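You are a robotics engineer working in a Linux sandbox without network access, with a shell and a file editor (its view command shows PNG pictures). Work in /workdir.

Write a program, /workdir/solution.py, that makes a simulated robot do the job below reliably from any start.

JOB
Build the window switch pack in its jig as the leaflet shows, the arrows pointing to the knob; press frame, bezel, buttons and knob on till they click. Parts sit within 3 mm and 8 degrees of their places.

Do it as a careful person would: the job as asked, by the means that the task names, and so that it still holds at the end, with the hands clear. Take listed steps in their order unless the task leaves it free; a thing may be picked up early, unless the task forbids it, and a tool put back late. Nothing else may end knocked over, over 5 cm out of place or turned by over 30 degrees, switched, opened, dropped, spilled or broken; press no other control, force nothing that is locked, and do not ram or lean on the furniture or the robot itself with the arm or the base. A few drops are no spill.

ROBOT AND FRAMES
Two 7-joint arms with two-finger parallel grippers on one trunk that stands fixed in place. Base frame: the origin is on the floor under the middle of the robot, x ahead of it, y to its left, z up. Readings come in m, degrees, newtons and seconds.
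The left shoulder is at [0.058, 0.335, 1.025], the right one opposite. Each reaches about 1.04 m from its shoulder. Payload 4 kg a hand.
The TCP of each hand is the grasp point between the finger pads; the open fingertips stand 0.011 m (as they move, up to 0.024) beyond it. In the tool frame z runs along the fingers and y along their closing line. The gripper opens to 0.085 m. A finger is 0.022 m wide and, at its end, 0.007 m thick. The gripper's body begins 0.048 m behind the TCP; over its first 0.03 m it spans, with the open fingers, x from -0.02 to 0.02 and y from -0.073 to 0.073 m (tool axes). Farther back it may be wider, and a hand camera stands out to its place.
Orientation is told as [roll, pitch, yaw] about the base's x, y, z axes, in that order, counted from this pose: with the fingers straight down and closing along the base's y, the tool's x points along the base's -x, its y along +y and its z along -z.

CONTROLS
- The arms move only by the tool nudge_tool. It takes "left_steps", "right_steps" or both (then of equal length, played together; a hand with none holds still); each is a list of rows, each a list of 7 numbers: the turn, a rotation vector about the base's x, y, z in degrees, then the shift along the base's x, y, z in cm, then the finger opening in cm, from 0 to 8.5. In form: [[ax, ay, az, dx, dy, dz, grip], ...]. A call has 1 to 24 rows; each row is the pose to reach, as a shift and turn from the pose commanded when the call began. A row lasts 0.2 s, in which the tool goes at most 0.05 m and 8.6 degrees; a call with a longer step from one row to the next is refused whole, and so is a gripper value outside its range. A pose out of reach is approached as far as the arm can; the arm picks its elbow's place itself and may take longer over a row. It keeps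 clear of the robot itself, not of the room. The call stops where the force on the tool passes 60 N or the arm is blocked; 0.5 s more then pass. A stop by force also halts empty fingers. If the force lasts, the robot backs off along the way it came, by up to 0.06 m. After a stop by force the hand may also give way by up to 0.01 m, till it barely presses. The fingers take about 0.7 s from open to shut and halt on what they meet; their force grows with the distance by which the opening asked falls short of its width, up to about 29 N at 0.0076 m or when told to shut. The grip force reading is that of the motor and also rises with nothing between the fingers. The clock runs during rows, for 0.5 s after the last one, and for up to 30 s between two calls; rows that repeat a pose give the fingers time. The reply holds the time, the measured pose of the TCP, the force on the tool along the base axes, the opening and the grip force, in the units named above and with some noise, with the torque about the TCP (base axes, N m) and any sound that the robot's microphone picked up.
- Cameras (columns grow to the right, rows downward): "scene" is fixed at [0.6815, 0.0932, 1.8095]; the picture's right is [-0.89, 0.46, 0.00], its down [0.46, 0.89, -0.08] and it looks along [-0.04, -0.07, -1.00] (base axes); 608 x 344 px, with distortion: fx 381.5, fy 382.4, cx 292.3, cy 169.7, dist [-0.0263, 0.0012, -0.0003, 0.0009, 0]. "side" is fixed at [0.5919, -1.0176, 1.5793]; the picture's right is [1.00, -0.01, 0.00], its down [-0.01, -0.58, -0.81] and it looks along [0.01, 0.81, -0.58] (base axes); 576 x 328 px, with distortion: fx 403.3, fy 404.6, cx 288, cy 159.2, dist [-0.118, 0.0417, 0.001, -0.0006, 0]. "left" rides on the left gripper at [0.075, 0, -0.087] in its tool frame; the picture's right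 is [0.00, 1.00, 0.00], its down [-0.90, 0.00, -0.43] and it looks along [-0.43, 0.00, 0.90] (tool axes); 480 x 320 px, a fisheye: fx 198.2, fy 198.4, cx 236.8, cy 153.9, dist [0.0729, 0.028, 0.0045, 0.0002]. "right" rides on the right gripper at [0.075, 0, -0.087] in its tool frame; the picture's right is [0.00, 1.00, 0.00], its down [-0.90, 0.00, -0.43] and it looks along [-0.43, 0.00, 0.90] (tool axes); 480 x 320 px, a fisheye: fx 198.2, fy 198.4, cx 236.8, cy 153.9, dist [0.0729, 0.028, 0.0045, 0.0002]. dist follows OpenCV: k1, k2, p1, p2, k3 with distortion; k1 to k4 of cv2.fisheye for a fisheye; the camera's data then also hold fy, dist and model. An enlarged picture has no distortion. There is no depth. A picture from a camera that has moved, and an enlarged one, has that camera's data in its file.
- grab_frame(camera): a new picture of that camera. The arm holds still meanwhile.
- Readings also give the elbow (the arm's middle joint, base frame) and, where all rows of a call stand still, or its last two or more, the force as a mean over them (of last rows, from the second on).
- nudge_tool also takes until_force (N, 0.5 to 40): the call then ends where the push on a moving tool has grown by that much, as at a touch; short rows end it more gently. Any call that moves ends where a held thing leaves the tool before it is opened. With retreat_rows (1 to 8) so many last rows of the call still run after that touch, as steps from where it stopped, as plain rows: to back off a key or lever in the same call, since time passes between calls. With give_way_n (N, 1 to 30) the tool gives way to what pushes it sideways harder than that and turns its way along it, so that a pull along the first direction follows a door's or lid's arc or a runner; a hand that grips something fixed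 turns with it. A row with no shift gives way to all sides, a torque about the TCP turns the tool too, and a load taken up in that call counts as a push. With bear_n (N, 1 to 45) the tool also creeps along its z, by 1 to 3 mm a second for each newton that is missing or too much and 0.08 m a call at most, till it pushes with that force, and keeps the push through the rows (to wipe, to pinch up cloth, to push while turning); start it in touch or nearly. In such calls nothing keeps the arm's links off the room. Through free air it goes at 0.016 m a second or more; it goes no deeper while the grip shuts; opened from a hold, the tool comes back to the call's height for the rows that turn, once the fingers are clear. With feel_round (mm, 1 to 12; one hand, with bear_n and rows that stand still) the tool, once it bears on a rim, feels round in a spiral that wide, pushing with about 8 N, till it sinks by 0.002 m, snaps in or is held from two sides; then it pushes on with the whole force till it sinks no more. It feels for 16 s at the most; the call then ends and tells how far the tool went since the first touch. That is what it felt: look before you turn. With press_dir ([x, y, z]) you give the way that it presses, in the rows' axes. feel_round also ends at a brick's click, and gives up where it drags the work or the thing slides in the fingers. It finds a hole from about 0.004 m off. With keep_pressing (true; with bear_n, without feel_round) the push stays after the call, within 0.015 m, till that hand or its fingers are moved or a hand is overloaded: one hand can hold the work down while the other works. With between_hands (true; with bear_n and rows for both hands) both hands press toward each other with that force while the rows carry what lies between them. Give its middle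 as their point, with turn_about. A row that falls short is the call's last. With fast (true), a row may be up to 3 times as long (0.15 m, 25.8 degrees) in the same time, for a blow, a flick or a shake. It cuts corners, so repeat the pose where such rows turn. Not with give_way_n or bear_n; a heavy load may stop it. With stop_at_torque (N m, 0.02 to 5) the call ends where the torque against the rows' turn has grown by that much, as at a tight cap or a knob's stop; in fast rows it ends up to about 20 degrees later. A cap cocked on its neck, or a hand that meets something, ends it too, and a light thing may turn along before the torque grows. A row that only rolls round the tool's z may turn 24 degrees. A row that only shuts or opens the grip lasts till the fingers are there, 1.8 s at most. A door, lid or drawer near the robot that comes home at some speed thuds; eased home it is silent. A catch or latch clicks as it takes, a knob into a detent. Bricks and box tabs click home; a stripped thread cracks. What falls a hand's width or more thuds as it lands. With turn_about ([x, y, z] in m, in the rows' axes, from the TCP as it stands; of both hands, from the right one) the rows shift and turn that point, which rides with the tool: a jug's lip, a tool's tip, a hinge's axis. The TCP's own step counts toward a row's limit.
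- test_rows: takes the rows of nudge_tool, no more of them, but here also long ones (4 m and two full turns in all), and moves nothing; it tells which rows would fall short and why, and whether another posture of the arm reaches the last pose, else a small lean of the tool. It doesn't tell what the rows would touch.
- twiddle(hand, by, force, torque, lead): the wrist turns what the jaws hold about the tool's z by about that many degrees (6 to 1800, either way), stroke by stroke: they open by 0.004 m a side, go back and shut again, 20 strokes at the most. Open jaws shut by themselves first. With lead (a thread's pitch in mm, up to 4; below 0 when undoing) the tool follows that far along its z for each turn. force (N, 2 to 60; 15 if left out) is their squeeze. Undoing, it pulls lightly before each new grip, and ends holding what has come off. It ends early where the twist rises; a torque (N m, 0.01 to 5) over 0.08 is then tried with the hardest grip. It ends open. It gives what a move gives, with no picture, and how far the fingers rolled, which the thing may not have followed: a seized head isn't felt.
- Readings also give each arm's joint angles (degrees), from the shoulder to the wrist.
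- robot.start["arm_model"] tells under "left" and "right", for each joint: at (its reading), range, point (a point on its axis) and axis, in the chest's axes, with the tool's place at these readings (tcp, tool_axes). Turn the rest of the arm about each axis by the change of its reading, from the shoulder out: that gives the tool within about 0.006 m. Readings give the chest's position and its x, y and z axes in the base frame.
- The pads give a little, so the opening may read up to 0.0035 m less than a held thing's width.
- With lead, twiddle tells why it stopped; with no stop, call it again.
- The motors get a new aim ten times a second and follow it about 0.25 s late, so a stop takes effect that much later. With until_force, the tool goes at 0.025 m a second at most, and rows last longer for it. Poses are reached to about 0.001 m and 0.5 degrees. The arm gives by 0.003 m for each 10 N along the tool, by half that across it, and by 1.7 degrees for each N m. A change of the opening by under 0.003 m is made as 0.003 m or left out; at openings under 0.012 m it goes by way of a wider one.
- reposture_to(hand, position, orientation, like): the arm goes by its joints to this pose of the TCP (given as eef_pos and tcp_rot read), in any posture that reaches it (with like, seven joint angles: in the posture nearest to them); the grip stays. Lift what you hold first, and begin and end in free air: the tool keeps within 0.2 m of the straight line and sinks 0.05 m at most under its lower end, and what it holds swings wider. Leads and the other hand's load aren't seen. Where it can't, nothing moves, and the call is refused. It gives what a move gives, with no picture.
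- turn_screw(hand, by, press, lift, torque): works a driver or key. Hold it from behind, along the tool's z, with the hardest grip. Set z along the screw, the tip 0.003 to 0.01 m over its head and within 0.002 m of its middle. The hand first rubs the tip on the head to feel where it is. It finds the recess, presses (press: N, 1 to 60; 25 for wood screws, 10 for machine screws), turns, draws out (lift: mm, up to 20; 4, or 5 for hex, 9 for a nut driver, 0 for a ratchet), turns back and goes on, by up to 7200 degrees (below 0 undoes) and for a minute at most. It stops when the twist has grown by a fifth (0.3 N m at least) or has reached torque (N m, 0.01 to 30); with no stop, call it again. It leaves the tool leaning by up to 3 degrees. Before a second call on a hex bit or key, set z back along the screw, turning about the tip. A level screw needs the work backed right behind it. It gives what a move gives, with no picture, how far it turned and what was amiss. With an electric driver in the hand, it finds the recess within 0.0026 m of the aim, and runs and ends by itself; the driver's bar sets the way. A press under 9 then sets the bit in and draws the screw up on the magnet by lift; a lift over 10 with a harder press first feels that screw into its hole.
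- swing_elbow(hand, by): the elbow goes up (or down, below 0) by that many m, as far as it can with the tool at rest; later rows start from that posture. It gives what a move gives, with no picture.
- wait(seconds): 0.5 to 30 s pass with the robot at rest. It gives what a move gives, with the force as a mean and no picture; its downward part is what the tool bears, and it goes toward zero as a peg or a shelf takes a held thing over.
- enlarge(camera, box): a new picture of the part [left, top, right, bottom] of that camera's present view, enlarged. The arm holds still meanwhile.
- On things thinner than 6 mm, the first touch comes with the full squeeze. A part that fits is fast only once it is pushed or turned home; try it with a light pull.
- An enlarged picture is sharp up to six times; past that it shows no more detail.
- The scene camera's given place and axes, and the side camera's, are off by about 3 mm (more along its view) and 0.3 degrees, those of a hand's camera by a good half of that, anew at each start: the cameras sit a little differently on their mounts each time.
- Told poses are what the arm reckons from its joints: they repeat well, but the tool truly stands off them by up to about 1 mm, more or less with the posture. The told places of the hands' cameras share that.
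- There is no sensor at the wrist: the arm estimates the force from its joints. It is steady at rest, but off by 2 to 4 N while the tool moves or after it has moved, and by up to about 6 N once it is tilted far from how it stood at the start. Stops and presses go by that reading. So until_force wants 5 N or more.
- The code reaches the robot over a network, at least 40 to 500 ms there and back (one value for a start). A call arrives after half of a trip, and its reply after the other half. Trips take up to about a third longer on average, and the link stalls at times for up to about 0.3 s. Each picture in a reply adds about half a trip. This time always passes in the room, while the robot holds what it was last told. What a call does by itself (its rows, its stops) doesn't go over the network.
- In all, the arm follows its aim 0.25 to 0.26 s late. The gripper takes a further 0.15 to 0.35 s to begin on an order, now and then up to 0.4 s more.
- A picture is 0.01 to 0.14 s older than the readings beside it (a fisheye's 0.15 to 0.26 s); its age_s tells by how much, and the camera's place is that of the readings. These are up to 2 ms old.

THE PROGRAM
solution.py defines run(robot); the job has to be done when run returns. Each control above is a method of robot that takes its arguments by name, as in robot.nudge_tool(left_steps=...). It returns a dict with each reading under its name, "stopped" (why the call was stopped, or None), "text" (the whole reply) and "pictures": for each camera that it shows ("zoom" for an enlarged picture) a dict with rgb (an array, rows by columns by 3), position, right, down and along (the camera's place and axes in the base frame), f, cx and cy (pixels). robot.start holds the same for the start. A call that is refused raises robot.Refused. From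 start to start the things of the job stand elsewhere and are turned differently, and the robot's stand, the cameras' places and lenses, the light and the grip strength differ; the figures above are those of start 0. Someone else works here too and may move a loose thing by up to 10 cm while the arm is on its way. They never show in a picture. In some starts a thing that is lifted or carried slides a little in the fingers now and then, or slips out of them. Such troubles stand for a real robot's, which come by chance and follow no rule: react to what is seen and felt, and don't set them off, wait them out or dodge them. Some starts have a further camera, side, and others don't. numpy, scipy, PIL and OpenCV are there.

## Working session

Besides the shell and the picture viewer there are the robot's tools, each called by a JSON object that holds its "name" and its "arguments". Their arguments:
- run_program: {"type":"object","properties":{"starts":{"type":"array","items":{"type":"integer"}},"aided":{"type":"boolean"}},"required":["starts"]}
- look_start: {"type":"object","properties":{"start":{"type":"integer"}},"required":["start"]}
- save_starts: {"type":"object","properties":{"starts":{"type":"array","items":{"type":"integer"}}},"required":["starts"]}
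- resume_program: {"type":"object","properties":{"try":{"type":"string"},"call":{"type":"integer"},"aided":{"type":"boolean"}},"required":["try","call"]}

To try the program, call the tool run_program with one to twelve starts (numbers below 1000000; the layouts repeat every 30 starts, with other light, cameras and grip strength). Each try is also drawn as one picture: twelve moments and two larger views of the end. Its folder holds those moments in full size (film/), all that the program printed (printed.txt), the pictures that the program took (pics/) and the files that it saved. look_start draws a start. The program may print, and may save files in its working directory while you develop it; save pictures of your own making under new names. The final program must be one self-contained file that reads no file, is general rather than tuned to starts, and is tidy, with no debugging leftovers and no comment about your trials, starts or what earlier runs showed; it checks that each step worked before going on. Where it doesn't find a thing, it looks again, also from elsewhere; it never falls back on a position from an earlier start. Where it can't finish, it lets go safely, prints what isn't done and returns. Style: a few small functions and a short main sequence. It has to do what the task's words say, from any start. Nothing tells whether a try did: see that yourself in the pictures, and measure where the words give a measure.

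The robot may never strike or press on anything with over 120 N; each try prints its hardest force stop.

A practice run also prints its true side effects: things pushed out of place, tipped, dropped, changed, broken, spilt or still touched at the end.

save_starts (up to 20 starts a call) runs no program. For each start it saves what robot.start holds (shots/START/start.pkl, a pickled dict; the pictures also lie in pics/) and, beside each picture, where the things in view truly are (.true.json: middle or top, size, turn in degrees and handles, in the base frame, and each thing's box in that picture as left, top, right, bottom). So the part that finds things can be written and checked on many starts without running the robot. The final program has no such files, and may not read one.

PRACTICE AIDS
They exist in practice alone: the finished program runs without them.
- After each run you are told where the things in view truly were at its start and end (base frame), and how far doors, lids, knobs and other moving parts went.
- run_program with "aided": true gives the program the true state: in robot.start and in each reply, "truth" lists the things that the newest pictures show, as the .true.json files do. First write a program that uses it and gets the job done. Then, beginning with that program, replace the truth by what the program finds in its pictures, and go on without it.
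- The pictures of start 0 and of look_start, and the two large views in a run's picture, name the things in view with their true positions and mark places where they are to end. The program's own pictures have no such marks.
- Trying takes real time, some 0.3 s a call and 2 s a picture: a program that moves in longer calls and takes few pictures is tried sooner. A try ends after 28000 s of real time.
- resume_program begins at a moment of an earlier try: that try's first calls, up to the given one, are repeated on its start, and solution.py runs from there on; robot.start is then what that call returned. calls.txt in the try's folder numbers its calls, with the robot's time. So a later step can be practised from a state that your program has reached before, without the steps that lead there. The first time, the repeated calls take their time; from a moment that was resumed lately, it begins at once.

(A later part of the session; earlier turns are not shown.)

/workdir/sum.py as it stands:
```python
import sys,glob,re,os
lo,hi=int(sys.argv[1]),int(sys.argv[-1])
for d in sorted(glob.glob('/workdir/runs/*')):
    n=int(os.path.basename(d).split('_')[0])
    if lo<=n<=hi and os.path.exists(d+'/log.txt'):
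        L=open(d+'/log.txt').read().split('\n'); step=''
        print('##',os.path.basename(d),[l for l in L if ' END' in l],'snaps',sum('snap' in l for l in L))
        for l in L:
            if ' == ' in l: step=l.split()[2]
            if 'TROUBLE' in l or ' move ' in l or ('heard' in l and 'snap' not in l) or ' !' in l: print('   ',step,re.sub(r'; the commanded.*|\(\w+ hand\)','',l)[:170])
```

{"name": "run_program", "arguments": {"starts": [420,421,422,423,424,425,426,427,428,429,430,439]}}

```text
start 420: the program ran to its end; ended at 1142 s after 684 calls; force stops 0; side effects: none; picture: runs/031_start420/film.png
truly, at the start (base frame, m): black base shell middle [0.816, 0.245, 0.734], turned -87.0 degrees; green circuit board middle [0.735, 0.226, 0.74], turned -100.0 degrees; grey keypad middle [0.656, 0.241, 0.737], turned -100.0 degrees; yellow pusher middle [0.577, 0.352, 0.736], turned -95.0 degrees; yellow pusher middle [0.574, 0.322, 0.736], turned -95.0 degrees; yellow pusher middle [0.572, 0.292, 0.736], turned -95.0 degrees; yellow pusher middle [0.569, 0.262, 0.736], turned -95.0 degrees; yellow pusher middle [0.567, 0.232, 0.736], turned -95.0 degrees; yellow pusher middle [0.565, 0.202, 0.736], turned -95.0 degrees; white guide frame middle [0.69, -0.187, 0.741], turned -109.0 degrees; silver bezel middle [0.792, -0.182, 0.726], turned -94.0 degrees; red lock button middle [0.536, -0.108, 0.73], turned -55.0 degrees; green unlock button middle [0.529, -0.181, 0.73], turned -93.0 degrees; black window button middle [0.657, 0.038, 0.73], turned -57.0 degrees; black window button middle [0.568, 0.092, 0.73], turned -48.0 degrees; black window button middle [0.591, -0.021, 0.73], turned -115.0 degrees
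truly, at the end (base frame, m): black base shell middle [0.715, 0.038, 0.744], turned -90.0 degrees; green circuit board middle [0.715, 0.044, 0.752], turned -90.0 degrees; grey keypad middle [0.715, 0.065, 0.751], turned -90.0 degrees; white guide frame middle [0.715, 0.045, 0.761], turned -90.0 degrees; silver bezel middle [0.715, 0.045, 0.766], turned -90.0 degrees; red lock button middle [0.704, 0.103, 0.774], turned -90.0 degrees; green unlock button middle [0.727, 0.103, 0.774], turned -90.0 degrees; black window button middle [0.703, 0.027, 0.774], turned -90.0 degrees; black window button middle [0.726, 0.027, 0.774], turned -90.0 degrees; black window button middle [0.704, 0.065, 0.774], turned -90.0 degrees; black window button middle [0.727, 0.065, 0.774], turned -90.0 degrees; round mirror knob middle [0.715, -0.011, 0.78], turned -87.0 degrees; red plug middle [0.555, -0.372, 0.726], turned 0.0 degrees; red test lead middle [0.578, -0.489, 0.722]; red plug middle [0.601, -0.372, 0.726], turned 0.0 degrees; pusher holder middle [0.57, 0.277, 0.726], turned -94.0 degrees

start 421: the program ran to its end; ended at 1055 s after 777 calls; force stops 0; side effects: none; picture: runs/031_start421/film.png
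truly, at the start (base frame, m): black base shell middle [0.86, 0.155, 0.734], turned -81.0 degrees; green circuit board middle [0.747, 0.243, 0.74], turned -93.0 degrees; grey keypad middle [0.668, 0.248, 0.737], turned -93.0 degrees; yellow pusher middle [0.563, 0.264, 0.736], turned -89.0 degrees; yellow pusher middle [0.564, 0.234, 0.736], turned -89.0 degrees; yellow pusher middle [0.565, 0.204, 0.736], turned -89.0 degrees; white guide frame middle [0.703, -0.19, 0.741], turned -95.0 degrees; silver bezel middle [0.847, -0.18, 0.726], turned -92.0 degrees; red lock button middle [0.648, -0.073, 0.73], turned -57.0 degrees; green unlock button middle [0.631, -0.143, 0.73], turned -135.0 degrees; black window button middle [0.611, 0.084, 0.73], turned -79.0 degrees; black window button middle [0.691, -0.079, 0.73], turned -91.0 degrees; black window button middle [0.59, -0.036, 0.73], turned -125.0 degrees; black window button middle [0.543, -0.059, 0.73], turned -117.0 degrees; round mirror knob middle [0.611, -0.272, 0.728], turned -102.0 degrees; pusher holder middle [0.565, 0.189, 0.726], turned -89.0 degrees
truly, at the end (base frame, m): black base shell middle [0.715, 0.038, 0.744], turned -90.0 degrees; green circuit board middle [0.715, 0.044, 0.752], turned -90.0 degrees; grey keypad middle [0.715, 0.065, 0.751], turned -90.0 degrees; white guide frame middle [0.715, 0.045, 0.761], turned -90.0 degrees; silver bezel middle [0.715, 0.045, 0.766], turned -90.0 degrees; red lock button middle [0.703, 0.103, 0.774], turned -90.0 degrees; green unlock button middle [0.726, 0.103, 0.774], turned -90.0 degrees; black window button middle [0.726, 0.065, 0.774], turned -90.0 degrees; black window button middle [0.703, 0.027, 0.774], turned -90.0 degrees; black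 window button middle [0.726, 0.027, 0.774], turned -90.0 degrees; black window button middle [0.703, 0.065, 0.774], turned -90.0 degrees; round mirror knob middle [0.715, -0.011, 0.78], turned -102.0 degrees; red plug middle [0.555, -0.372, 0.726], turned 0.0 degrees; red test lead middle [0.578, -0.489, 0.722]; red plug middle [0.601, -0.372, 0.726], turned 0.0 degrees; pusher holder middle [0.565, 0.189, 0.726], turned -89.0 degrees

start 422: the program ran to its end; ended at 1153 s after 750 calls; force stops 0; side effects: none; picture: runs/031_start422/film.png
truly, at the start (base frame, m): black base shell middle [0.818, 0.255, 0.734], turned -92.0 degrees; green circuit board middle [0.747, 0.303, 0.74], turned -83.0 degrees; grey keypad middle [0.667, 0.294, 0.737], turned -83.0 degrees; yellow pusher middle [0.571, 0.348, 0.736], turned -97.0 degrees; yellow pusher middle [0.567, 0.318, 0.736], turned -97.0 degrees; yellow pusher middle [0.563, 0.289, 0.736], turned -97.0 degrees; yellow pusher middle [0.559, 0.259, 0.736], turned -97.0 degrees; yellow pusher middle [0.556, 0.229, 0.736], turned -97.0 degrees; yellow pusher middle [0.552, 0.199, 0.736], turned -97.0 degrees; white guide frame middle [0.674, -0.198, 0.741], turned -81.0 degrees; silver bezel middle [0.845, -0.171, 0.726], turned -67.0 degrees; red lock button middle [0.65, -0.068, 0.73], turned -58.0 degrees; green unlock button middle [0.609, -0.21, 0.73], turned -74.0 degrees; black window button middle [0.623, 0.146, 0.73], turned -75.0 degrees; black window button middle [0.647, 0.1, 0.73], turned -82.0 degrees; black window button middle [0.657, -0.02, 0.73], turned -123.0 degrees
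truly, at the end (base frame, m): black base shell middle [0.715, 0.038, 0.744], turned -90.0 degrees; green circuit board middle [0.715, 0.045, 0.752], turned -90.0 degrees; grey keypad middle [0.715, 0.065, 0.751], turned -90.0 degrees; yellow pusher middle [0.727, 0.103, 0.767], turned -104.0 degrees; yellow pusher middle [0.704, 0.103, 0.767], turned -103.0 degrees; yellow pusher middle [0.727, 0.065, 0.767], turned -105.0 degrees; yellow pusher middle [0.704, 0.065, 0.767], turned -103.0 degrees; yellow pusher middle [0.726, 0.027, 0.767], turned -104.0 degrees; yellow pusher middle [0.704, 0.027, 0.767], turned -104.0 degrees; white guide frame middle [0.715, 0.045, 0.761], turned -90.0 degrees; silver bezel middle [0.715, 0.045, 0.766], turned -90.0 degrees; red lock button middle [0.704, 0.103, 0.774], turned -90.0 degrees; green unlock button middle [0.727, 0.103, 0.774], turned -90.0 degrees; black window button middle [0.727, 0.065, 0.774], turned -90.0 degrees; black window button middle [0.704, 0.065, 0.774], turned -90.0 degrees; black window button middle [0.704, 0.027, 0.774], turned -90.0 degrees

start 423: the program ran to its end; ended at 843 s after 652 calls; force stops 0; side effects: none; picture: runs/031_start423/film.png
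truly, at the start (base frame, m): black base shell middle [0.842, 0.221, 0.734], turned -102.0 degrees; green circuit board middle [0.737, 0.294, 0.74], turned -86.0 degrees; grey keypad middle [0.658, 0.289, 0.737], turned -86.0 degrees; yellow pusher middle [0.542, 0.29, 0.736], turned -78.0 degrees; yellow pusher middle [0.549, 0.26, 0.736], turned -78.0 degrees; yellow pusher middle [0.555, 0.231, 0.736], turned -78.0 degrees; yellow pusher middle [0.561, 0.202, 0.736], turned -78.0 degrees; yellow pusher middle [0.567, 0.172, 0.736], turned -78.0 degrees; yellow pusher middle [0.574, 0.143, 0.736], turned -78.0 degrees; white guide frame middle [0.677, -0.201, 0.741], turned -79.0 degrees; silver bezel middle [0.824, -0.088, 0.726], turned -68.0 degrees; red lock button middle [0.651, -0.083, 0.73], turned -104.0 degrees; green unlock button middle [0.554, -0.206, 0.73], turned -127.0 degrees; black window button middle [0.648, 0.056, 0.73], turned -114.0 degrees; black window button middle [0.564, -0.026, 0.73], turned -77.0 degrees; black window button middle [0.645, 0.113, 0.73], turned -127.0 degrees
truly, at the end (base frame, m): black base shell middle [0.715, 0.038, 0.744], turned -90.0 degrees; green circuit board middle [0.715, 0.044, 0.752], turned -90.0 degrees; grey keypad middle [0.716, 0.065, 0.751], turned -90.0 degrees; yellow pusher middle [0.727, 0.103, 0.767], turned -75.0 degrees; yellow pusher middle [0.704, 0.103, 0.767], turned -75.0 degrees; yellow pusher middle [0.727, 0.066, 0.767], turned -75.0 degrees; yellow pusher middle [0.704, 0.065, 0.767], turned -76.0 degrees; yellow pusher middle [0.727, 0.027, 0.767], turned -76.0 degrees; yellow pusher middle [0.704, 0.028, 0.767], turned -76.0 degrees; white guide frame middle [0.715, 0.045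, 0.761], turned -90.0 degrees; silver bezel middle [0.715, 0.045, 0.766], turned -90.0 degrees; red lock button middle [0.704, 0.103, 0.774], turned -90.0 degrees; green unlock button middle [0.727, 0.103, 0.774], turned -90.0 degrees; black window button middle [0.727, 0.027, 0.774], turned -90.0 degrees; black window button middle [0.727, 0.065, 0.774], turned -90.0 degrees; black window button middle [0.704, 0.065, 0.774], turned -90.0 degrees

start 424: the program ran to its end; ended at 908 s after 650 calls; force stops 0; side effects: none; picture: runs/031_start424/film.png
truly, at the start (base frame, m): black base shell middle [0.836, 0.237, 0.734], turned -90.0 degrees; green circuit board middle [0.73, 0.238, 0.74], turned -80.0 degrees; grey keypad middle [0.651, 0.226, 0.737], turned -80.0 degrees; yellow pusher middle [0.569, 0.344, 0.736], turned -95.0 degrees; yellow pusher middle [0.566, 0.314, 0.736], turned -95.0 degrees; yellow pusher middle [0.563, 0.284, 0.736], turned -95.0 degrees; yellow pusher middle [0.561, 0.254, 0.736], turned -95.0 degrees; yellow pusher middle [0.558, 0.224, 0.736], turned -95.0 degrees; yellow pusher middle [0.555, 0.194, 0.736], turned -95.0 degrees; white guide frame middle [0.677, -0.147, 0.741], turned -103.0 degrees; silver bezel middle [0.82, -0.103, 0.726], turned -93.0 degrees; red lock button middle [0.592, -0.144, 0.73], turned -75.0 degrees; green unlock button middle [0.654, -0.257, 0.73], turned -124.0 degrees; black window button middle [0.561, 0.021, 0.73], turned -75.0 degrees; black window button middle [0.625, 0.014, 0.73], turned -90.0 degrees; black window button middle [0.61, 0.058, 0.73], turned -113.0 degrees
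truly, at the end (base frame, m): black base shell middle [0.715, 0.038, 0.744], turned -90.0 degrees; green circuit board middle [0.715, 0.045, 0.752], turned -90.0 degrees; grey keypad middle [0.716, 0.066, 0.751], turned -90.0 degrees; yellow pusher middle [0.727, 0.103, 0.767], turned -100.0 degrees; yellow pusher middle [0.727, 0.027, 0.767], turned -101.0 degrees; white guide frame middle [0.715, 0.045, 0.761], turned -90.0 degrees; silver bezel middle [0.715, 0.045, 0.766], turned -90.0 degrees; red lock button middle [0.704, 0.103, 0.774], turned -90.0 degrees; green unlock button middle [0.727, 0.103, 0.774], turned -90.0 degrees; black window button middle [0.704, 0.027, 0.774], turned -90.0 degrees; black window button middle [0.727, 0.065, 0.774], turned -90.0 degrees; black window button middle [0.727, 0.027, 0.774], turned -90.0 degrees; black window button middle [0.704, 0.065, 0.774], turned -90.0 degrees; round mirror knob middle [0.715, -0.011, 0.78], turned -83.0 degrees; red plug middle [0.555, -0.372, 0.726], turned 0.0 degrees; red test lead middle [0.578, -0.489, 0.722]

start 425: the program ran to its end; ended at 897 s after 636 calls; force stops 0; side effects: none; picture: runs/031_start425/film.png
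truly, at the start (base frame, m): black base shell middle [0.865, 0.281, 0.734], turned -84.0 degrees; green circuit board middle [0.74, 0.252, 0.74], turned -92.0 degrees; grey keypad middle [0.66, 0.256, 0.737], turned -92.0 degrees; yellow pusher middle [0.551, 0.288, 0.736], turned -70.0 degrees; yellow pusher middle [0.561, 0.259, 0.736], turned -70.0 degrees; white guide frame middle [0.698, -0.174, 0.741], turned -92.0 degrees; silver bezel middle [0.81, -0.182, 0.726], turned -64.0 degrees; red lock button middle [0.546, -0.029, 0.73], turned -81.0 degrees; green unlock button middle [0.561, -0.091, 0.73], turned -69.0 degrees; black window button middle [0.666, -0.012, 0.73], turned -90.0 degrees; black window button middle [0.643, 0.055, 0.73], turned -90.0 degrees; black window button middle [0.576, 0.057, 0.73], turned -78.0 degrees; black window button middle [0.592, 0.006, 0.73], turned -108.0 degrees; round mirror knob middle [0.637, -0.286, 0.728], turned -105.0 degrees; pusher holder middle [0.576, 0.217, 0.726], turned -70.0 degrees; board rest middle [0.7, 0.254, 0.727], turned -92.0 degrees
truly, at the end (base frame, m): black base shell middle [0.715, 0.038, 0.744], turned -90.0 degrees; green circuit board middle [0.715, 0.043, 0.752], turned -90.0 degrees; grey keypad middle [0.715, 0.064, 0.751], turned -90.0 degrees; white guide frame middle [0.715, 0.045, 0.761], turned -90.0 degrees; silver bezel middle [0.715, 0.045, 0.766], turned -90.0 degrees; red lock button middle [0.704, 0.103, 0.774], turned -90.0 degrees; green unlock button middle [0.727, 0.103, 0.774], turned -90.0 degrees; black window button middle [0.704, 0.027, 0.774], turned -90.0 degrees; black window button middle [0.727, 0.065, 0.774], turned -90.0 degrees; black window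 button middle [0.704, 0.065, 0.774], turned -90.0 degrees; black window button middle [0.727, 0.027, 0.774], turned -90.0 degrees; round mirror knob middle [0.715, -0.011, 0.78], turned -105.0 degrees; red plug middle [0.555, -0.372, 0.726], turned 0.0 degrees; red test lead middle [0.578, -0.489, 0.722]; red plug middle [0.601, -0.372, 0.726], turned 0.0 degrees; pusher holder middle [0.576, 0.217, 0.726], turned -70.0 degrees

start 426: the program ran to its end; ended at 1070 s after 720 calls; force stops 0; side effects: none; picture: runs/031_start426/film.png
truly, at the start (base frame, m): black base shell middle [0.836, 0.222, 0.734], turned -100.0 degrees; green circuit board middle [0.747, 0.235, 0.74], turned -93.0 degrees; grey keypad middle [0.667, 0.24, 0.737], turned -93.0 degrees; yellow pusher middle [0.552, 0.341, 0.736], turned -72.0 degrees; yellow pusher middle [0.561, 0.312, 0.736], turned -72.0 degrees; yellow pusher middle [0.571, 0.284, 0.736], turned -72.0 degrees; yellow pusher middle [0.58, 0.255, 0.736], turned -72.0 degrees; yellow pusher middle [0.589, 0.227, 0.736], turned -72.0 degrees; yellow pusher middle [0.598, 0.198, 0.736], turned -72.0 degrees; white guide frame middle [0.686, -0.176, 0.741], turned -72.0 degrees; silver bezel middle [0.832, -0.171, 0.726], turned -94.0 degrees; red lock button middle [0.561, -0.176, 0.73], turned -97.0 degrees; green unlock button middle [0.598, -0.15, 0.73], turned -81.0 degrees; black window button middle [0.594, 0.111, 0.73], turned -108.0 degrees; black window button middle [0.645, 0.106, 0.73], turned -99.0 degrees; black window button middle [0.62, -0.017, 0.73], turned -115.0 degrees
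truly, at the end (base frame, m): black base shell middle [0.715, 0.038, 0.744], turned -90.0 degrees; green circuit board middle [0.715, 0.044, 0.752], turned -90.0 degrees; grey keypad middle [0.715, 0.065, 0.751], turned -90.0 degrees; white guide frame middle [0.715, 0.045, 0.761], turned -90.0 degrees; silver bezel middle [0.715, 0.045, 0.766], turned -90.0 degrees; red lock button middle [0.704, 0.103, 0.774], turned -90.0 degrees; green unlock button middle [0.727, 0.103, 0.774], turned -90.0 degrees; black window button middle [0.704, 0.065, 0.774], turned -90.0 degrees; black window button middle [0.727, 0.065, 0.774], turned -90.0 degrees; black window button middle [0.703, 0.027, 0.774], turned -90.0 degrees; black window button middle [0.726, 0.027, 0.774], turned -90.0 degrees; round mirror knob middle [0.715, -0.011, 0.78], turned -123.0 degrees; red plug middle [0.555, -0.372, 0.726], turned 0.0 degrees; red test lead middle [0.578, -0.489, 0.722]; red plug middle [0.601, -0.372, 0.726], turned 0.0 degrees; pusher holder middle [0.575, 0.27, 0.726], turned -72.0 degrees

start 427: the program ran to its end; ended at 868 s after 629 calls; force stops 0; side effects: none; picture: runs/031_start427/film.png
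truly, at the start (base frame, m): black base shell middle [0.81, 0.298, 0.734], turned -91.0 degrees; green circuit board middle [0.732, 0.262, 0.74], turned -87.0 degrees; grey keypad middle [0.652, 0.259, 0.737], turned -87.0 degrees; yellow pusher middle [0.543, 0.309, 0.736], turned -85.0 degrees; yellow pusher middle [0.546, 0.28, 0.736], turned -85.0 degrees; yellow pusher middle [0.548, 0.25, 0.736], turned -85.0 degrees; yellow pusher middle [0.551, 0.22, 0.736], turned -85.0 degrees; yellow pusher middle [0.553, 0.19, 0.736], turned -85.0 degrees; yellow pusher middle [0.556, 0.16, 0.736], turned -85.0 degrees; white guide frame middle [0.682, -0.2, 0.741], turned -97.0 degrees; silver bezel middle [0.827, -0.088, 0.726], turned -77.0 degrees; red lock button middle [0.652, -0.078, 0.73], turned -71.0 degrees; green unlock button middle [0.611, -0.192, 0.73], turned -114.0 degrees; black window button middle [0.666, 0.115, 0.73], turned -95.0 degrees; black window button middle [0.574, 0.112, 0.73], turned -105.0 degrees; black window button middle [0.649, 0.06, 0.73], turned -99.0 degrees
truly, at the end (base frame, m): black base shell middle [0.715, 0.038, 0.744], turned -90.0 degrees; green circuit board middle [0.715, 0.044, 0.752], turned -90.0 degrees; grey keypad middle [0.716, 0.065, 0.751], turned -90.0 degrees; yellow pusher middle [0.727, 0.027, 0.767], turned -81.0 degrees; yellow pusher middle [0.704, 0.027, 0.767], turned -83.0 degrees; white guide frame middle [0.715, 0.045, 0.761], turned -90.0 degrees; silver bezel middle [0.715, 0.045, 0.766], turned -90.0 degrees; red lock button middle [0.704, 0.103, 0.774], turned -90.0 degrees; green unlock button middle [0.727, 0.103, 0.774], turned -90.0 degrees; black window button middle [0.727,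 0.027, 0.774], turned -90.0 degrees; black window button middle [0.727, 0.065, 0.774], turned -90.0 degrees; black window button middle [0.704, 0.065, 0.774], turned -90.0 degrees; black window button middle [0.704, 0.027, 0.774], turned -90.0 degrees; round mirror knob middle [0.715, -0.011, 0.78], turned -55.0 degrees; red plug middle [0.555, -0.372, 0.726], turned 0.0 degrees; red test lead middle [0.578, -0.489, 0.722]

start 428: the program ran to its end; ended at 1064 s after 648 calls; force stops 0; side effects: none; picture: runs/031_start428/film.png
truly, at the start (base frame, m): black base shell middle [0.837, 0.255, 0.734], turned -89.0 degrees; green circuit board middle [0.754, 0.283, 0.74], turned -92.0 degrees; grey keypad middle [0.674, 0.287, 0.737], turned -92.0 degrees; yellow pusher middle [0.603, 0.289, 0.736], turned -85.0 degrees; yellow pusher middle [0.606, 0.259, 0.736], turned -85.0 degrees; yellow pusher middle [0.608, 0.23, 0.736], turned -85.0 degrees; yellow pusher middle [0.611, 0.2, 0.736], turned -85.0 degrees; yellow pusher middle [0.613, 0.17, 0.736], turned -85.0 degrees; yellow pusher middle [0.616, 0.14, 0.736], turned -85.0 degrees; white guide frame middle [0.7, -0.149, 0.741], turned -80.0 degrees; silver bezel middle [0.821, -0.106, 0.726], turned -81.0 degrees; red lock button middle [0.543, -0.156, 0.73], turned -88.0 degrees; green unlock button middle [0.552, -0.229, 0.73], turned -133.0 degrees; black window button middle [0.662, 0.055, 0.73], turned -78.0 degrees; black window button middle [0.654, -0.014, 0.73], turned -78.0 degrees; black window button middle [0.596, -0.011, 0.73], turned -83.0 degrees
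truly, at the end (base frame, m): black base shell middle [0.715, 0.038, 0.744], turned -90.0 degrees; green circuit board middle [0.715, 0.043, 0.752], turned -90.0 degrees; grey keypad middle [0.715, 0.064, 0.751], turned -91.0 degrees; white guide frame middle [0.715, 0.045, 0.761], turned -90.0 degrees; silver bezel middle [0.715, 0.045, 0.766], turned -90.0 degrees; red lock button middle [0.704, 0.103, 0.774], turned -90.0 degrees; green unlock button middle [0.727, 0.103, 0.774], turned -90.0 degrees; black window button middle [0.703, 0.027, 0.774], turned -90.0 degrees; black window button middle [0.726, 0.027, 0.774], turned -91.0 degrees; black window button middle [0.703, 0.065, 0.774], turned -90.0 degrees; black window button middle [0.726, 0.065, 0.774], turned -91.0 degrees; round mirror knob middle [0.715, -0.011, 0.78], turned -61.0 degrees; red plug middle [0.555, -0.372, 0.726], turned 0.0 degrees; red test lead middle [0.578, -0.489, 0.722]; red plug middle [0.601, -0.372, 0.726], turned 0.0 degrees; pusher holder middle [0.609, 0.215, 0.726], turned -85.0 degrees

start 429: the program ran to its end; ended at 1034 s after 672 calls; force stops 0; side effects: none; picture: runs/031_start429/film.png
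truly, at the start (base frame, m): black base shell middle [0.817, 0.204, 0.734], turned -97.0 degrees; green circuit board middle [0.741, 0.282, 0.74], turned -91.0 degrees; grey keypad middle [0.661, 0.284, 0.737], turned -91.0 degrees; yellow pusher middle [0.556, 0.26, 0.736], turned -87.0 degrees; yellow pusher middle [0.557, 0.23, 0.736], turned -87.0 degrees; yellow pusher middle [0.559, 0.2, 0.736], turned -87.0 degrees; yellow pusher middle [0.56, 0.17, 0.736], turned -87.0 degrees; yellow pusher middle [0.561, 0.14, 0.736], turned -87.0 degrees; yellow pusher middle [0.563, 0.11, 0.736], turned -87.0 degrees; white guide frame middle [0.695, -0.209, 0.741], turned -80.0 degrees; silver bezel middle [0.798, -0.147, 0.726], turned -75.0 degrees; red lock button middle [0.557, -0.169, 0.73], turned -109.0 degrees; green unlock button middle [0.598, -0.236, 0.73], turned -118.0 degrees; black window button middle [0.573, -0.021, 0.73], turned -111.0 degrees; black window button middle [0.673, -0.081, 0.73], turned -86.0 degrees; black window button middle [0.562, 0.056, 0.73], turned -70.0 degrees
truly, at the end (base frame, m): black base shell middle [0.715, 0.038, 0.744], turned -90.0 degrees; green circuit board middle [0.715, 0.044, 0.752], turned -90.0 degrees; grey keypad middle [0.714, 0.065, 0.751], turned -90.0 degrees; white guide frame middle [0.715, 0.045, 0.761], turned -90.0 degrees; silver bezel middle [0.715, 0.045, 0.766], turned -90.0 degrees; red lock button middle [0.703, 0.103, 0.774], turned -90.0 degrees; green unlock button middle [0.726, 0.103, 0.774], turned -90.0 degrees; black window button middle [0.703, 0.065, 0.774], turned -90.0 degrees; black window button middle [0.726, 0.027, 0.774], turned -90.0 degrees; black window button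 middle [0.726, 0.065, 0.774], turned -90.0 degrees; black window button middle [0.703, 0.027, 0.774], turned -90.0 degrees; round mirror knob middle [0.715, -0.011, 0.78], turned -104.0 degrees; red plug middle [0.555, -0.372, 0.726], turned 0.0 degrees; red test lead middle [0.578, -0.489, 0.722]; red plug middle [0.601, -0.372, 0.726], turned 0.0 degrees; pusher holder middle [0.559, 0.185, 0.726], turned -87.0 degrees

start 430: the program ran to its end; ended at 916 s after 654 calls; force stops 0; side effects: none; picture: runs/031_start430/film.png
truly, at the start (base frame, m): black base shell middle [0.804, 0.287, 0.734], turned -91.0 degrees; green circuit board middle [0.738, 0.276, 0.74], turned -90.0 degrees; grey keypad middle [0.658, 0.277, 0.737], turned -90.0 degrees; yellow pusher middle [0.56, 0.343, 0.736], turned -85.0 degrees; yellow pusher middle [0.563, 0.313, 0.736], turned -85.0 degrees; yellow pusher middle [0.565, 0.283, 0.736], turned -85.0 degrees; yellow pusher middle [0.568, 0.253, 0.736], turned -85.0 degrees; yellow pusher middle [0.571, 0.223, 0.736], turned -85.0 degrees; yellow pusher middle [0.574, 0.194, 0.736], turned -85.0 degrees; white guide frame middle [0.692, -0.215, 0.741], turned -81.0 degrees; silver bezel middle [0.836, -0.136, 0.726], turned -110.0 degrees; red lock button middle [0.659, -0.045, 0.73], turned -57.0 degrees; green unlock button middle [0.724, -0.098, 0.73], turned -120.0 degrees; black window button middle [0.631, 0.152, 0.73], turned -127.0 degrees; black window button middle [0.571, 0.102, 0.73], turned -71.0 degrees; black window button middle [0.621, 0.082, 0.73], turned -87.0 degrees
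truly, at the end (base frame, m): black base shell middle [0.715, 0.038, 0.744], turned -90.0 degrees; green circuit board middle [0.715, 0.045, 0.752], turned -90.0 degrees; grey keypad middle [0.715, 0.066, 0.751], turned -90.0 degrees; yellow pusher middle [0.727, 0.065, 0.767], turned -80.0 degrees; yellow pusher middle [0.704, 0.065, 0.767], turned -81.0 degrees; yellow pusher middle [0.726, 0.027, 0.767], turned -81.0 degrees; yellow pusher middle [0.703, 0.027, 0.767], turned -79.0 degrees; white guide frame middle [0.715, 0.045, 0.761], turned -90.0 degrees; silver bezel middle [0.715, 0.045, 0.766], turned -90.0 degrees; red lock button middle [0.704, 0.103, 0.774], turned -91.0 degrees; green unlock button middle [0.727, 0.103, 0.774], turned -90.0 degrees; black window button middle [0.727, 0.027, 0.774], turned -90.0 degrees; black window button middle [0.704, 0.065, 0.774], turned -90.0 degrees; black window button middle [0.727, 0.065, 0.774], turned -90.0 degrees; black window button middle [0.704, 0.027, 0.774], turned -91.0 degrees; round mirror knob middle [0.715, -0.011, 0.78], turned -82.0 degrees

start 439: the program ran to its end; ended at 941 s after 716 calls; force stops 0; side effects: none; picture: runs/031_start439/film.png
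truly, at the start (base frame, m): black base shell middle [0.848, 0.194, 0.734], turned -83.0 degrees; green circuit board middle [0.739, 0.248, 0.74], turned -77.0 degrees; grey keypad middle [0.661, 0.231, 0.737], turned -77.0 degrees; yellow pusher middle [0.552, 0.325, 0.736], turned -85.0 degrees; yellow pusher middle [0.554, 0.295, 0.736], turned -85.0 degrees; yellow pusher middle [0.557, 0.265, 0.736], turned -85.0 degrees; yellow pusher middle [0.56, 0.235, 0.736], turned -85.0 degrees; yellow pusher middle [0.562, 0.205, 0.736], turned -85.0 degrees; yellow pusher middle [0.565, 0.175, 0.736], turned -85.0 degrees; white guide frame middle [0.693, -0.158, 0.741], turned -106.0 degrees; silver bezel middle [0.859, -0.106, 0.726], turned -79.0 degrees; red lock button middle [0.616, -0.131, 0.73], turned -70.0 degrees; green unlock button middle [0.542, -0.199, 0.73], turned -93.0 degrees; black window button middle [0.648, 0.101, 0.73], turned -68.0 degrees; black window button middle [0.558, 0.046, 0.73], turned -61.0 degrees; black window button middle [0.61, 0.015, 0.73], turned -123.0 degrees
truly, at the end (base frame, m): black base shell middle [0.715, 0.038, 0.744], turned -90.0 degrees; green circuit board middle [0.715, 0.043, 0.752], turned -90.0 degrees; grey keypad middle [0.715, 0.064, 0.751], turned -90.0 degrees; yellow pusher middle [0.726, 0.102, 0.767], turned -79.0 degrees; yellow pusher middle [0.703, 0.102, 0.767], turned -75.0 degrees; yellow pusher middle [0.726, 0.064, 0.767], turned -76.0 degrees; yellow pusher middle [0.703, 0.065, 0.767], turned -76.0 degrees; yellow pusher middle [0.726, 0.026, 0.767], turned -81.0 degrees; yellow pusher middle [0.703, 0.026, 0.767], turned -78.0 degrees; white guide frame middle [0.715, 0.045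, 0.761], turned -90.0 degrees; silver bezel middle [0.715, 0.045, 0.766], turned -90.0 degrees; red lock button middle [0.704, 0.103, 0.774], turned -90.0 degrees; green unlock button middle [0.727, 0.103, 0.774], turned -90.0 degrees; black window button middle [0.704, 0.065, 0.774], turned -91.0 degrees; black window button middle [0.726, 0.027, 0.774], turned -90.0 degrees; black window button middle [0.703, 0.027, 0.774], turned -90.0 degrees
```

```bash
cd /workdir && python3 sum.py 31 | sed -e 's/move .*stopped in row [0-9]* ://' | grep -v "held thing left" | cut -c1-110 | head -50
```

```text
## 031_start420 ['#115 END 18'] snaps 9
    10 #66 TROUBLE a part slipped out of the right hand
## 031_start421 ['#119 END 18'] snaps 9
    10 #69 TROUBLE the fingers don't get down beside the bezel
## 031_start422 ['#119 END 18'] snaps 9
    0 #14 TROUBLE the fingers don't get down beside the shell
## 031_start423 ['#104 END 18'] snaps 9
## 031_start424 ['#105 END 18'] snaps 9
## 031_start425 ['#106 END 18'] snaps 9
## 031_start426 ['#122 END 18'] snaps 9
    14 #95 TROUBLE the window button is no longer where it was
## 031_start427 ['#104 END 18'] snaps 9
## 031_start428 ['#108 END 18'] snaps 9
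## 031_start429 ['#108 END 18'] snaps 9
## 031_start430 ['#104 END 18'] snaps 9
## 031_start439 ['#117 END 18'] snaps 9
    10 #69 heard right [heard: thud]
    10 #69 TROUBLE a part slipped out of the right hand
```

```bash
cd /workdir && cat build.sh && wc -l src/*.py solution.py && cat src/a_model.py
```

```text
cat src/a_model.py src/b_vision.py src/c_hand.py src/d_job.py src/dev.py "$@" > solution.py
python3 -c "import ast;ast.parse(open('solution.py').read())"
   170 src/a_model.py
   305 src/b_vision.py
   201 src/c_hand.py
   134 src/d_explore.py
   615 src/d_job.py
    21 src/dev.py
    54 src/exp1.py
    10 src/h_frame.py
    17 src/h_large.py
     1 src/h_small.py
    27 src/hook.py
  1312 solution.py
  2867 total
"""Builds the window switch pack in its jig.

Lengths are in mm and angles in degrees.  A pose is a 4 x 4 matrix.  A part's own frame
lies in the middle of its underside, with x toward the knob's end of the pack and z up.
"""
import re
from contextlib import suppress
from copy import copy
from dataclasses import dataclass, replace
from itertools import chain, islice, product

import cv2
import numpy as np
from scipy import fft, ndimage
from scipy.spatial.transform import Rotation

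BENCH_Z = 720.0                 # first guess; each hand measures it at the jig
MAT = np.array([88, 148, 177])   # the colour of the bench's mat
WORK_AREA = (480, 960, -340, 430)
ROWS = (-58, -20, 18)           # the switches' places along the pack
SIDES = (11.5, -11.5)
SWITCHES = [(x, y) for x in ROWS for y in SIDES]


# ---------------------------------------------------------------- poses

def pose(x=0.0, y=0.0, z=0.0, yaw=0.0, turn=None):
    """A shift with a turn about z, or with the rotation vector `turn`."""
    T = np.eye(4)
    T[:3, :3] = Rotation.from_rotvec((0, 0, yaw) if turn is None else turn, degrees=True).as_matrix()
    T[:3, 3] = x, y, z
    return T


def apply(T, points):
    return np.asarray(points, float) @ T[:3, :3].T + T[:3, 3]


def inv(T):
    return np.linalg.inv(T)


def yaw_of(T):
    return np.degrees(np.arctan2(T[1, 0], T[0, 0]))


def turn_of(T):
    return Rotation.from_matrix(T[:3, :3]).as_rotvec(degrees=True)


def up(T, height):
    return pose(z=height) @ T


def at_least(T, height):
    return up(T, max(0, height - T[2, 3]))


def between(A, B, share):
    T = pose(turn=share * turn_of(B @ inv(A))) @ A
    T[:3, 3] = A[:3, 3] + share * (B[:3, 3] - A[:3, 3])
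    return T


def apart(A, B):
    """Level distance between two poses."""
    return np.linalg.norm(A[:2, 3] - B[:2, 3])


def angle(A, B):
    return np.linalg.norm(turn_of(B @ inv(A)))


# ---------------------------------------------------------------- the things' shapes

def line(a, b, step=3.0):
    """Points along an edge, each with the edge's direction."""
    a, b = np.array(a, float), np.array(b, float)
    length = np.linalg.norm(b - a)
    count = max(2, round(length / step))
    share = (np.arange(count)[:, None] + 0.7) / (count + 0.4)
    return np.hstack([a + share * (b - a), np.tile((b - a) / length, (count, 1))])


def outline(corners, z, step=3.0):
    ends = corners[1:] + corners[:1]
    return np.vstack([line((*a, z), (*b, z), step) for a, b in zip(corners, ends)])


def rect(x, y, z, length, width, step=3.0):
    signs = ((-1, -1), (1, -1), (1, 1), (-1, 1))
    return outline([(x + i * length / 2, y + j * width / 2) for i, j in signs], z, step)


def circle(x, y, z, radius, count=12):
    a = np.arange(count) * 2 * np.pi / count
    return np.stack([x + radius * np.cos(a), y + radius * np.sin(a), 0 * a + z, -np.sin(a), np.cos(a), 0 * a], 1)


def block(x, y, length, width, bottom, top):
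    return np.array([(x - length / 2, y - width / 2, bottom), (x + length / 2, y + width / 2, top)])


@dataclass(eq=False)
class Shape:
    name: str
    top: float          # height of the face that carries most of its edges
    edges: list         # visible edges, as points with directions
    solids: list        # blocks that hide other edges and stand in the fingers' way
    repeat: int = 360   # it looks the same again after this turn; 0 if it is round
    colour: str = None
    rest: float = 0.0   # height at which it is supplied, over the bench
    hull: np.ndarray = None     # corners that make up its silhouette, where that is to be matched too

    def __post_init__(self):
        self.edges = np.vstack(self.edges)
        self.size = np.linalg.norm(self.edges[:, :2], axis=1).max()
        self.small = self.size < 20


BOLTS = [(x, y) for x in (-97, 97) for y in (-28, 28)]
JIG = Shape("jig", 16.3, [
    rect(0, 0, 16.3, 212.5, 75, 4), rect(1.15, 0, 16.3, 165.9, 49.7, 4),
    *[rect(76.5, y, 15.8, 12.4, 9.6) for y in (-18.5, 18.5)], *[circle(*b, 18.8, 4.35) for b in BOLTS],
], [block(0, 0, 212.5, 75, 0, 15.5), *[block(*b, 8, 8, 0, 20) for b in BOLTS]])
RACK = Shape("rack", 12.7, [rect(0, 0, 12.7, 179, 27.7)], [block(0, 0, 179, 27.7, 0, 12.7)], 180, "black")
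SHELL = Shape("shell", 16, [
    outline([(75, 13), (75, 23), (-75, 23), (-75, -23), (75, -23), (75, -13)], 16)[:-9],
    rect(82, 0, 14, 14, 26)[:-9], rect(-57.5, 0, 16, 27, 39), rect(-20, 0, 16, 28.4, 39), rect(32.8, 0, 16, 58.2, 39),
], [block(0, 0, 150, 46, 0, 16), block(82, 0, 14, 26, 0, 14), *[block(x, 0, 5, 5, 16, 28) for x in (-39, -1, 68)]])
BOARD = Shape("circuit board", 1.9, [
    rect(0, 0, 1.9, 144, 43, 4), rect(44.2, 0, 12.7, 17.6, 16),
    *[circle(x, y, 1.9, 4.45) for x in (-57.5, -20.5, 16.5) for y in (-11.2, 11.2)],
    *[circle(x, 0, 1.9, 3.55) for x in (-40, -2, 67)],
], [block(0, 0, 144, 43, 0, 1.9), block(44.2, 0, 17.6, 16, 0, 12.7)], rest=14)
KEYPAD = Shape("keypad", 2.2, [
    rect(0, 0, 2.2, 96, 40), *[circle(x + 20, y, 6.4, 4.4, 8) for x, y in SWITCHES],
    *[circle(x, 0, 2.2, 3.4, 16) for x in (-19, 19)],
], [block(0, 0, 96, 40, 0, 2.2)], 180, rest=14)
FRAME = Shape("guide frame", 22.6, [
    rect(0, 0, 22.6, 155, 51), *[circle(*s, 31.4, 4.7, 16) for s in SWITCHES],
    *[rect(*s, 32.2, 13.5, 13.5, 5) for s in SWITCHES],
], [block(0, 0, 155, 51, 0, 22.6), *[block(*s, 13.5, 13.5, 0, 30.5) for s in SWITCHES], block(56, 0, 10, 10, 0, 41.6)])
BEZEL = Shape("bezel", 12.3, [
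    rect(0, 0, 12.3, 159.7, 55.8), *[rect(x, 0, 12.3, 23.9, 43.5) for x in ROWS], circle(56, 0, 12.3, 7.55, 20),
], [block(0, 0, 160, 56, 0, 12.3)])
PUSHER = Shape("pusher", 26.6, [circle(0, 0, 26.6, 4.5, 24)], [block(0, 0, 8, 8, 0, 26.6)], 0, "yellow", 3)
CAP = [rect(0, 0, 21, 19.7, 16.6, 2.5)], [block(0, 0, 22, 19, 0, 21)]
RING = [rect(0, 0, 21, 8.56, 8.56, 1.2), rect(0, 0, 21, 5.6, 5.6, 1.2)]
POINTER = [outline([(6.3, 0), (-0.85, 5.7), (-0.85, 2.1), (-6.5, 2.1), (-6.5, -2.1), (-0.85, -2.1), (-0.85, -5.7)], 21, 0.9)]
GREEN = Shape("green button", 21, CAP[0] + RING, CAP[1], 180, "green")
RED = Shape("red button", 21, CAP[0] + RING, CAP[1], 180, "red")
ARROW = Shape("window button", 21, CAP[0] + POINTER, CAP[1], 360, "black")
KNOB = Shape("knob", 16, [circle(0, 0, 16, 7, 32), circle(0, 0, 16, 9.6, 24)], [block(0, 0, 21, 21, 0, 16)], 0, "black")


def turned(*rims):
    return np.vstack([circle(0, 0, z, radius, 24)[:, :3] for z, radius in rims])


# The small parts as they look from any side, once they have fallen over.
CAP_HULL = np.array([(i * x, j * y, 10.5 + k * z) for i, j, k in product((-1, 1), repeat=3)
                     for x, y, z in ((11, 8.8, 9.8), (10.3, 9.5, 9.8), (10.3, 8.8, 10.5))])
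BODIES = {
    PUSHER: replace(PUSHER, edges=[circle(0, 0, 13, 1)], hull=turned((0, 3.7), (1, 4.5), (25.6, 4.5), (26.6, 3.7))),
    KNOB: replace(KNOB, edges=[circle(0, 0, 16, 7, 32)], hull=turned((0, 10.4), (0.6, 10.9), (14.4, 10.9), (16, 9.6))),
    **{shape: replace(shape, edges=[*mark, rect(0, 0, 0, 15, 15, 2.5)], hull=CAP_HULL)
       for shape, mark in ((GREEN, RING), (RED, RING), (ARROW, POINTER))},
}
```

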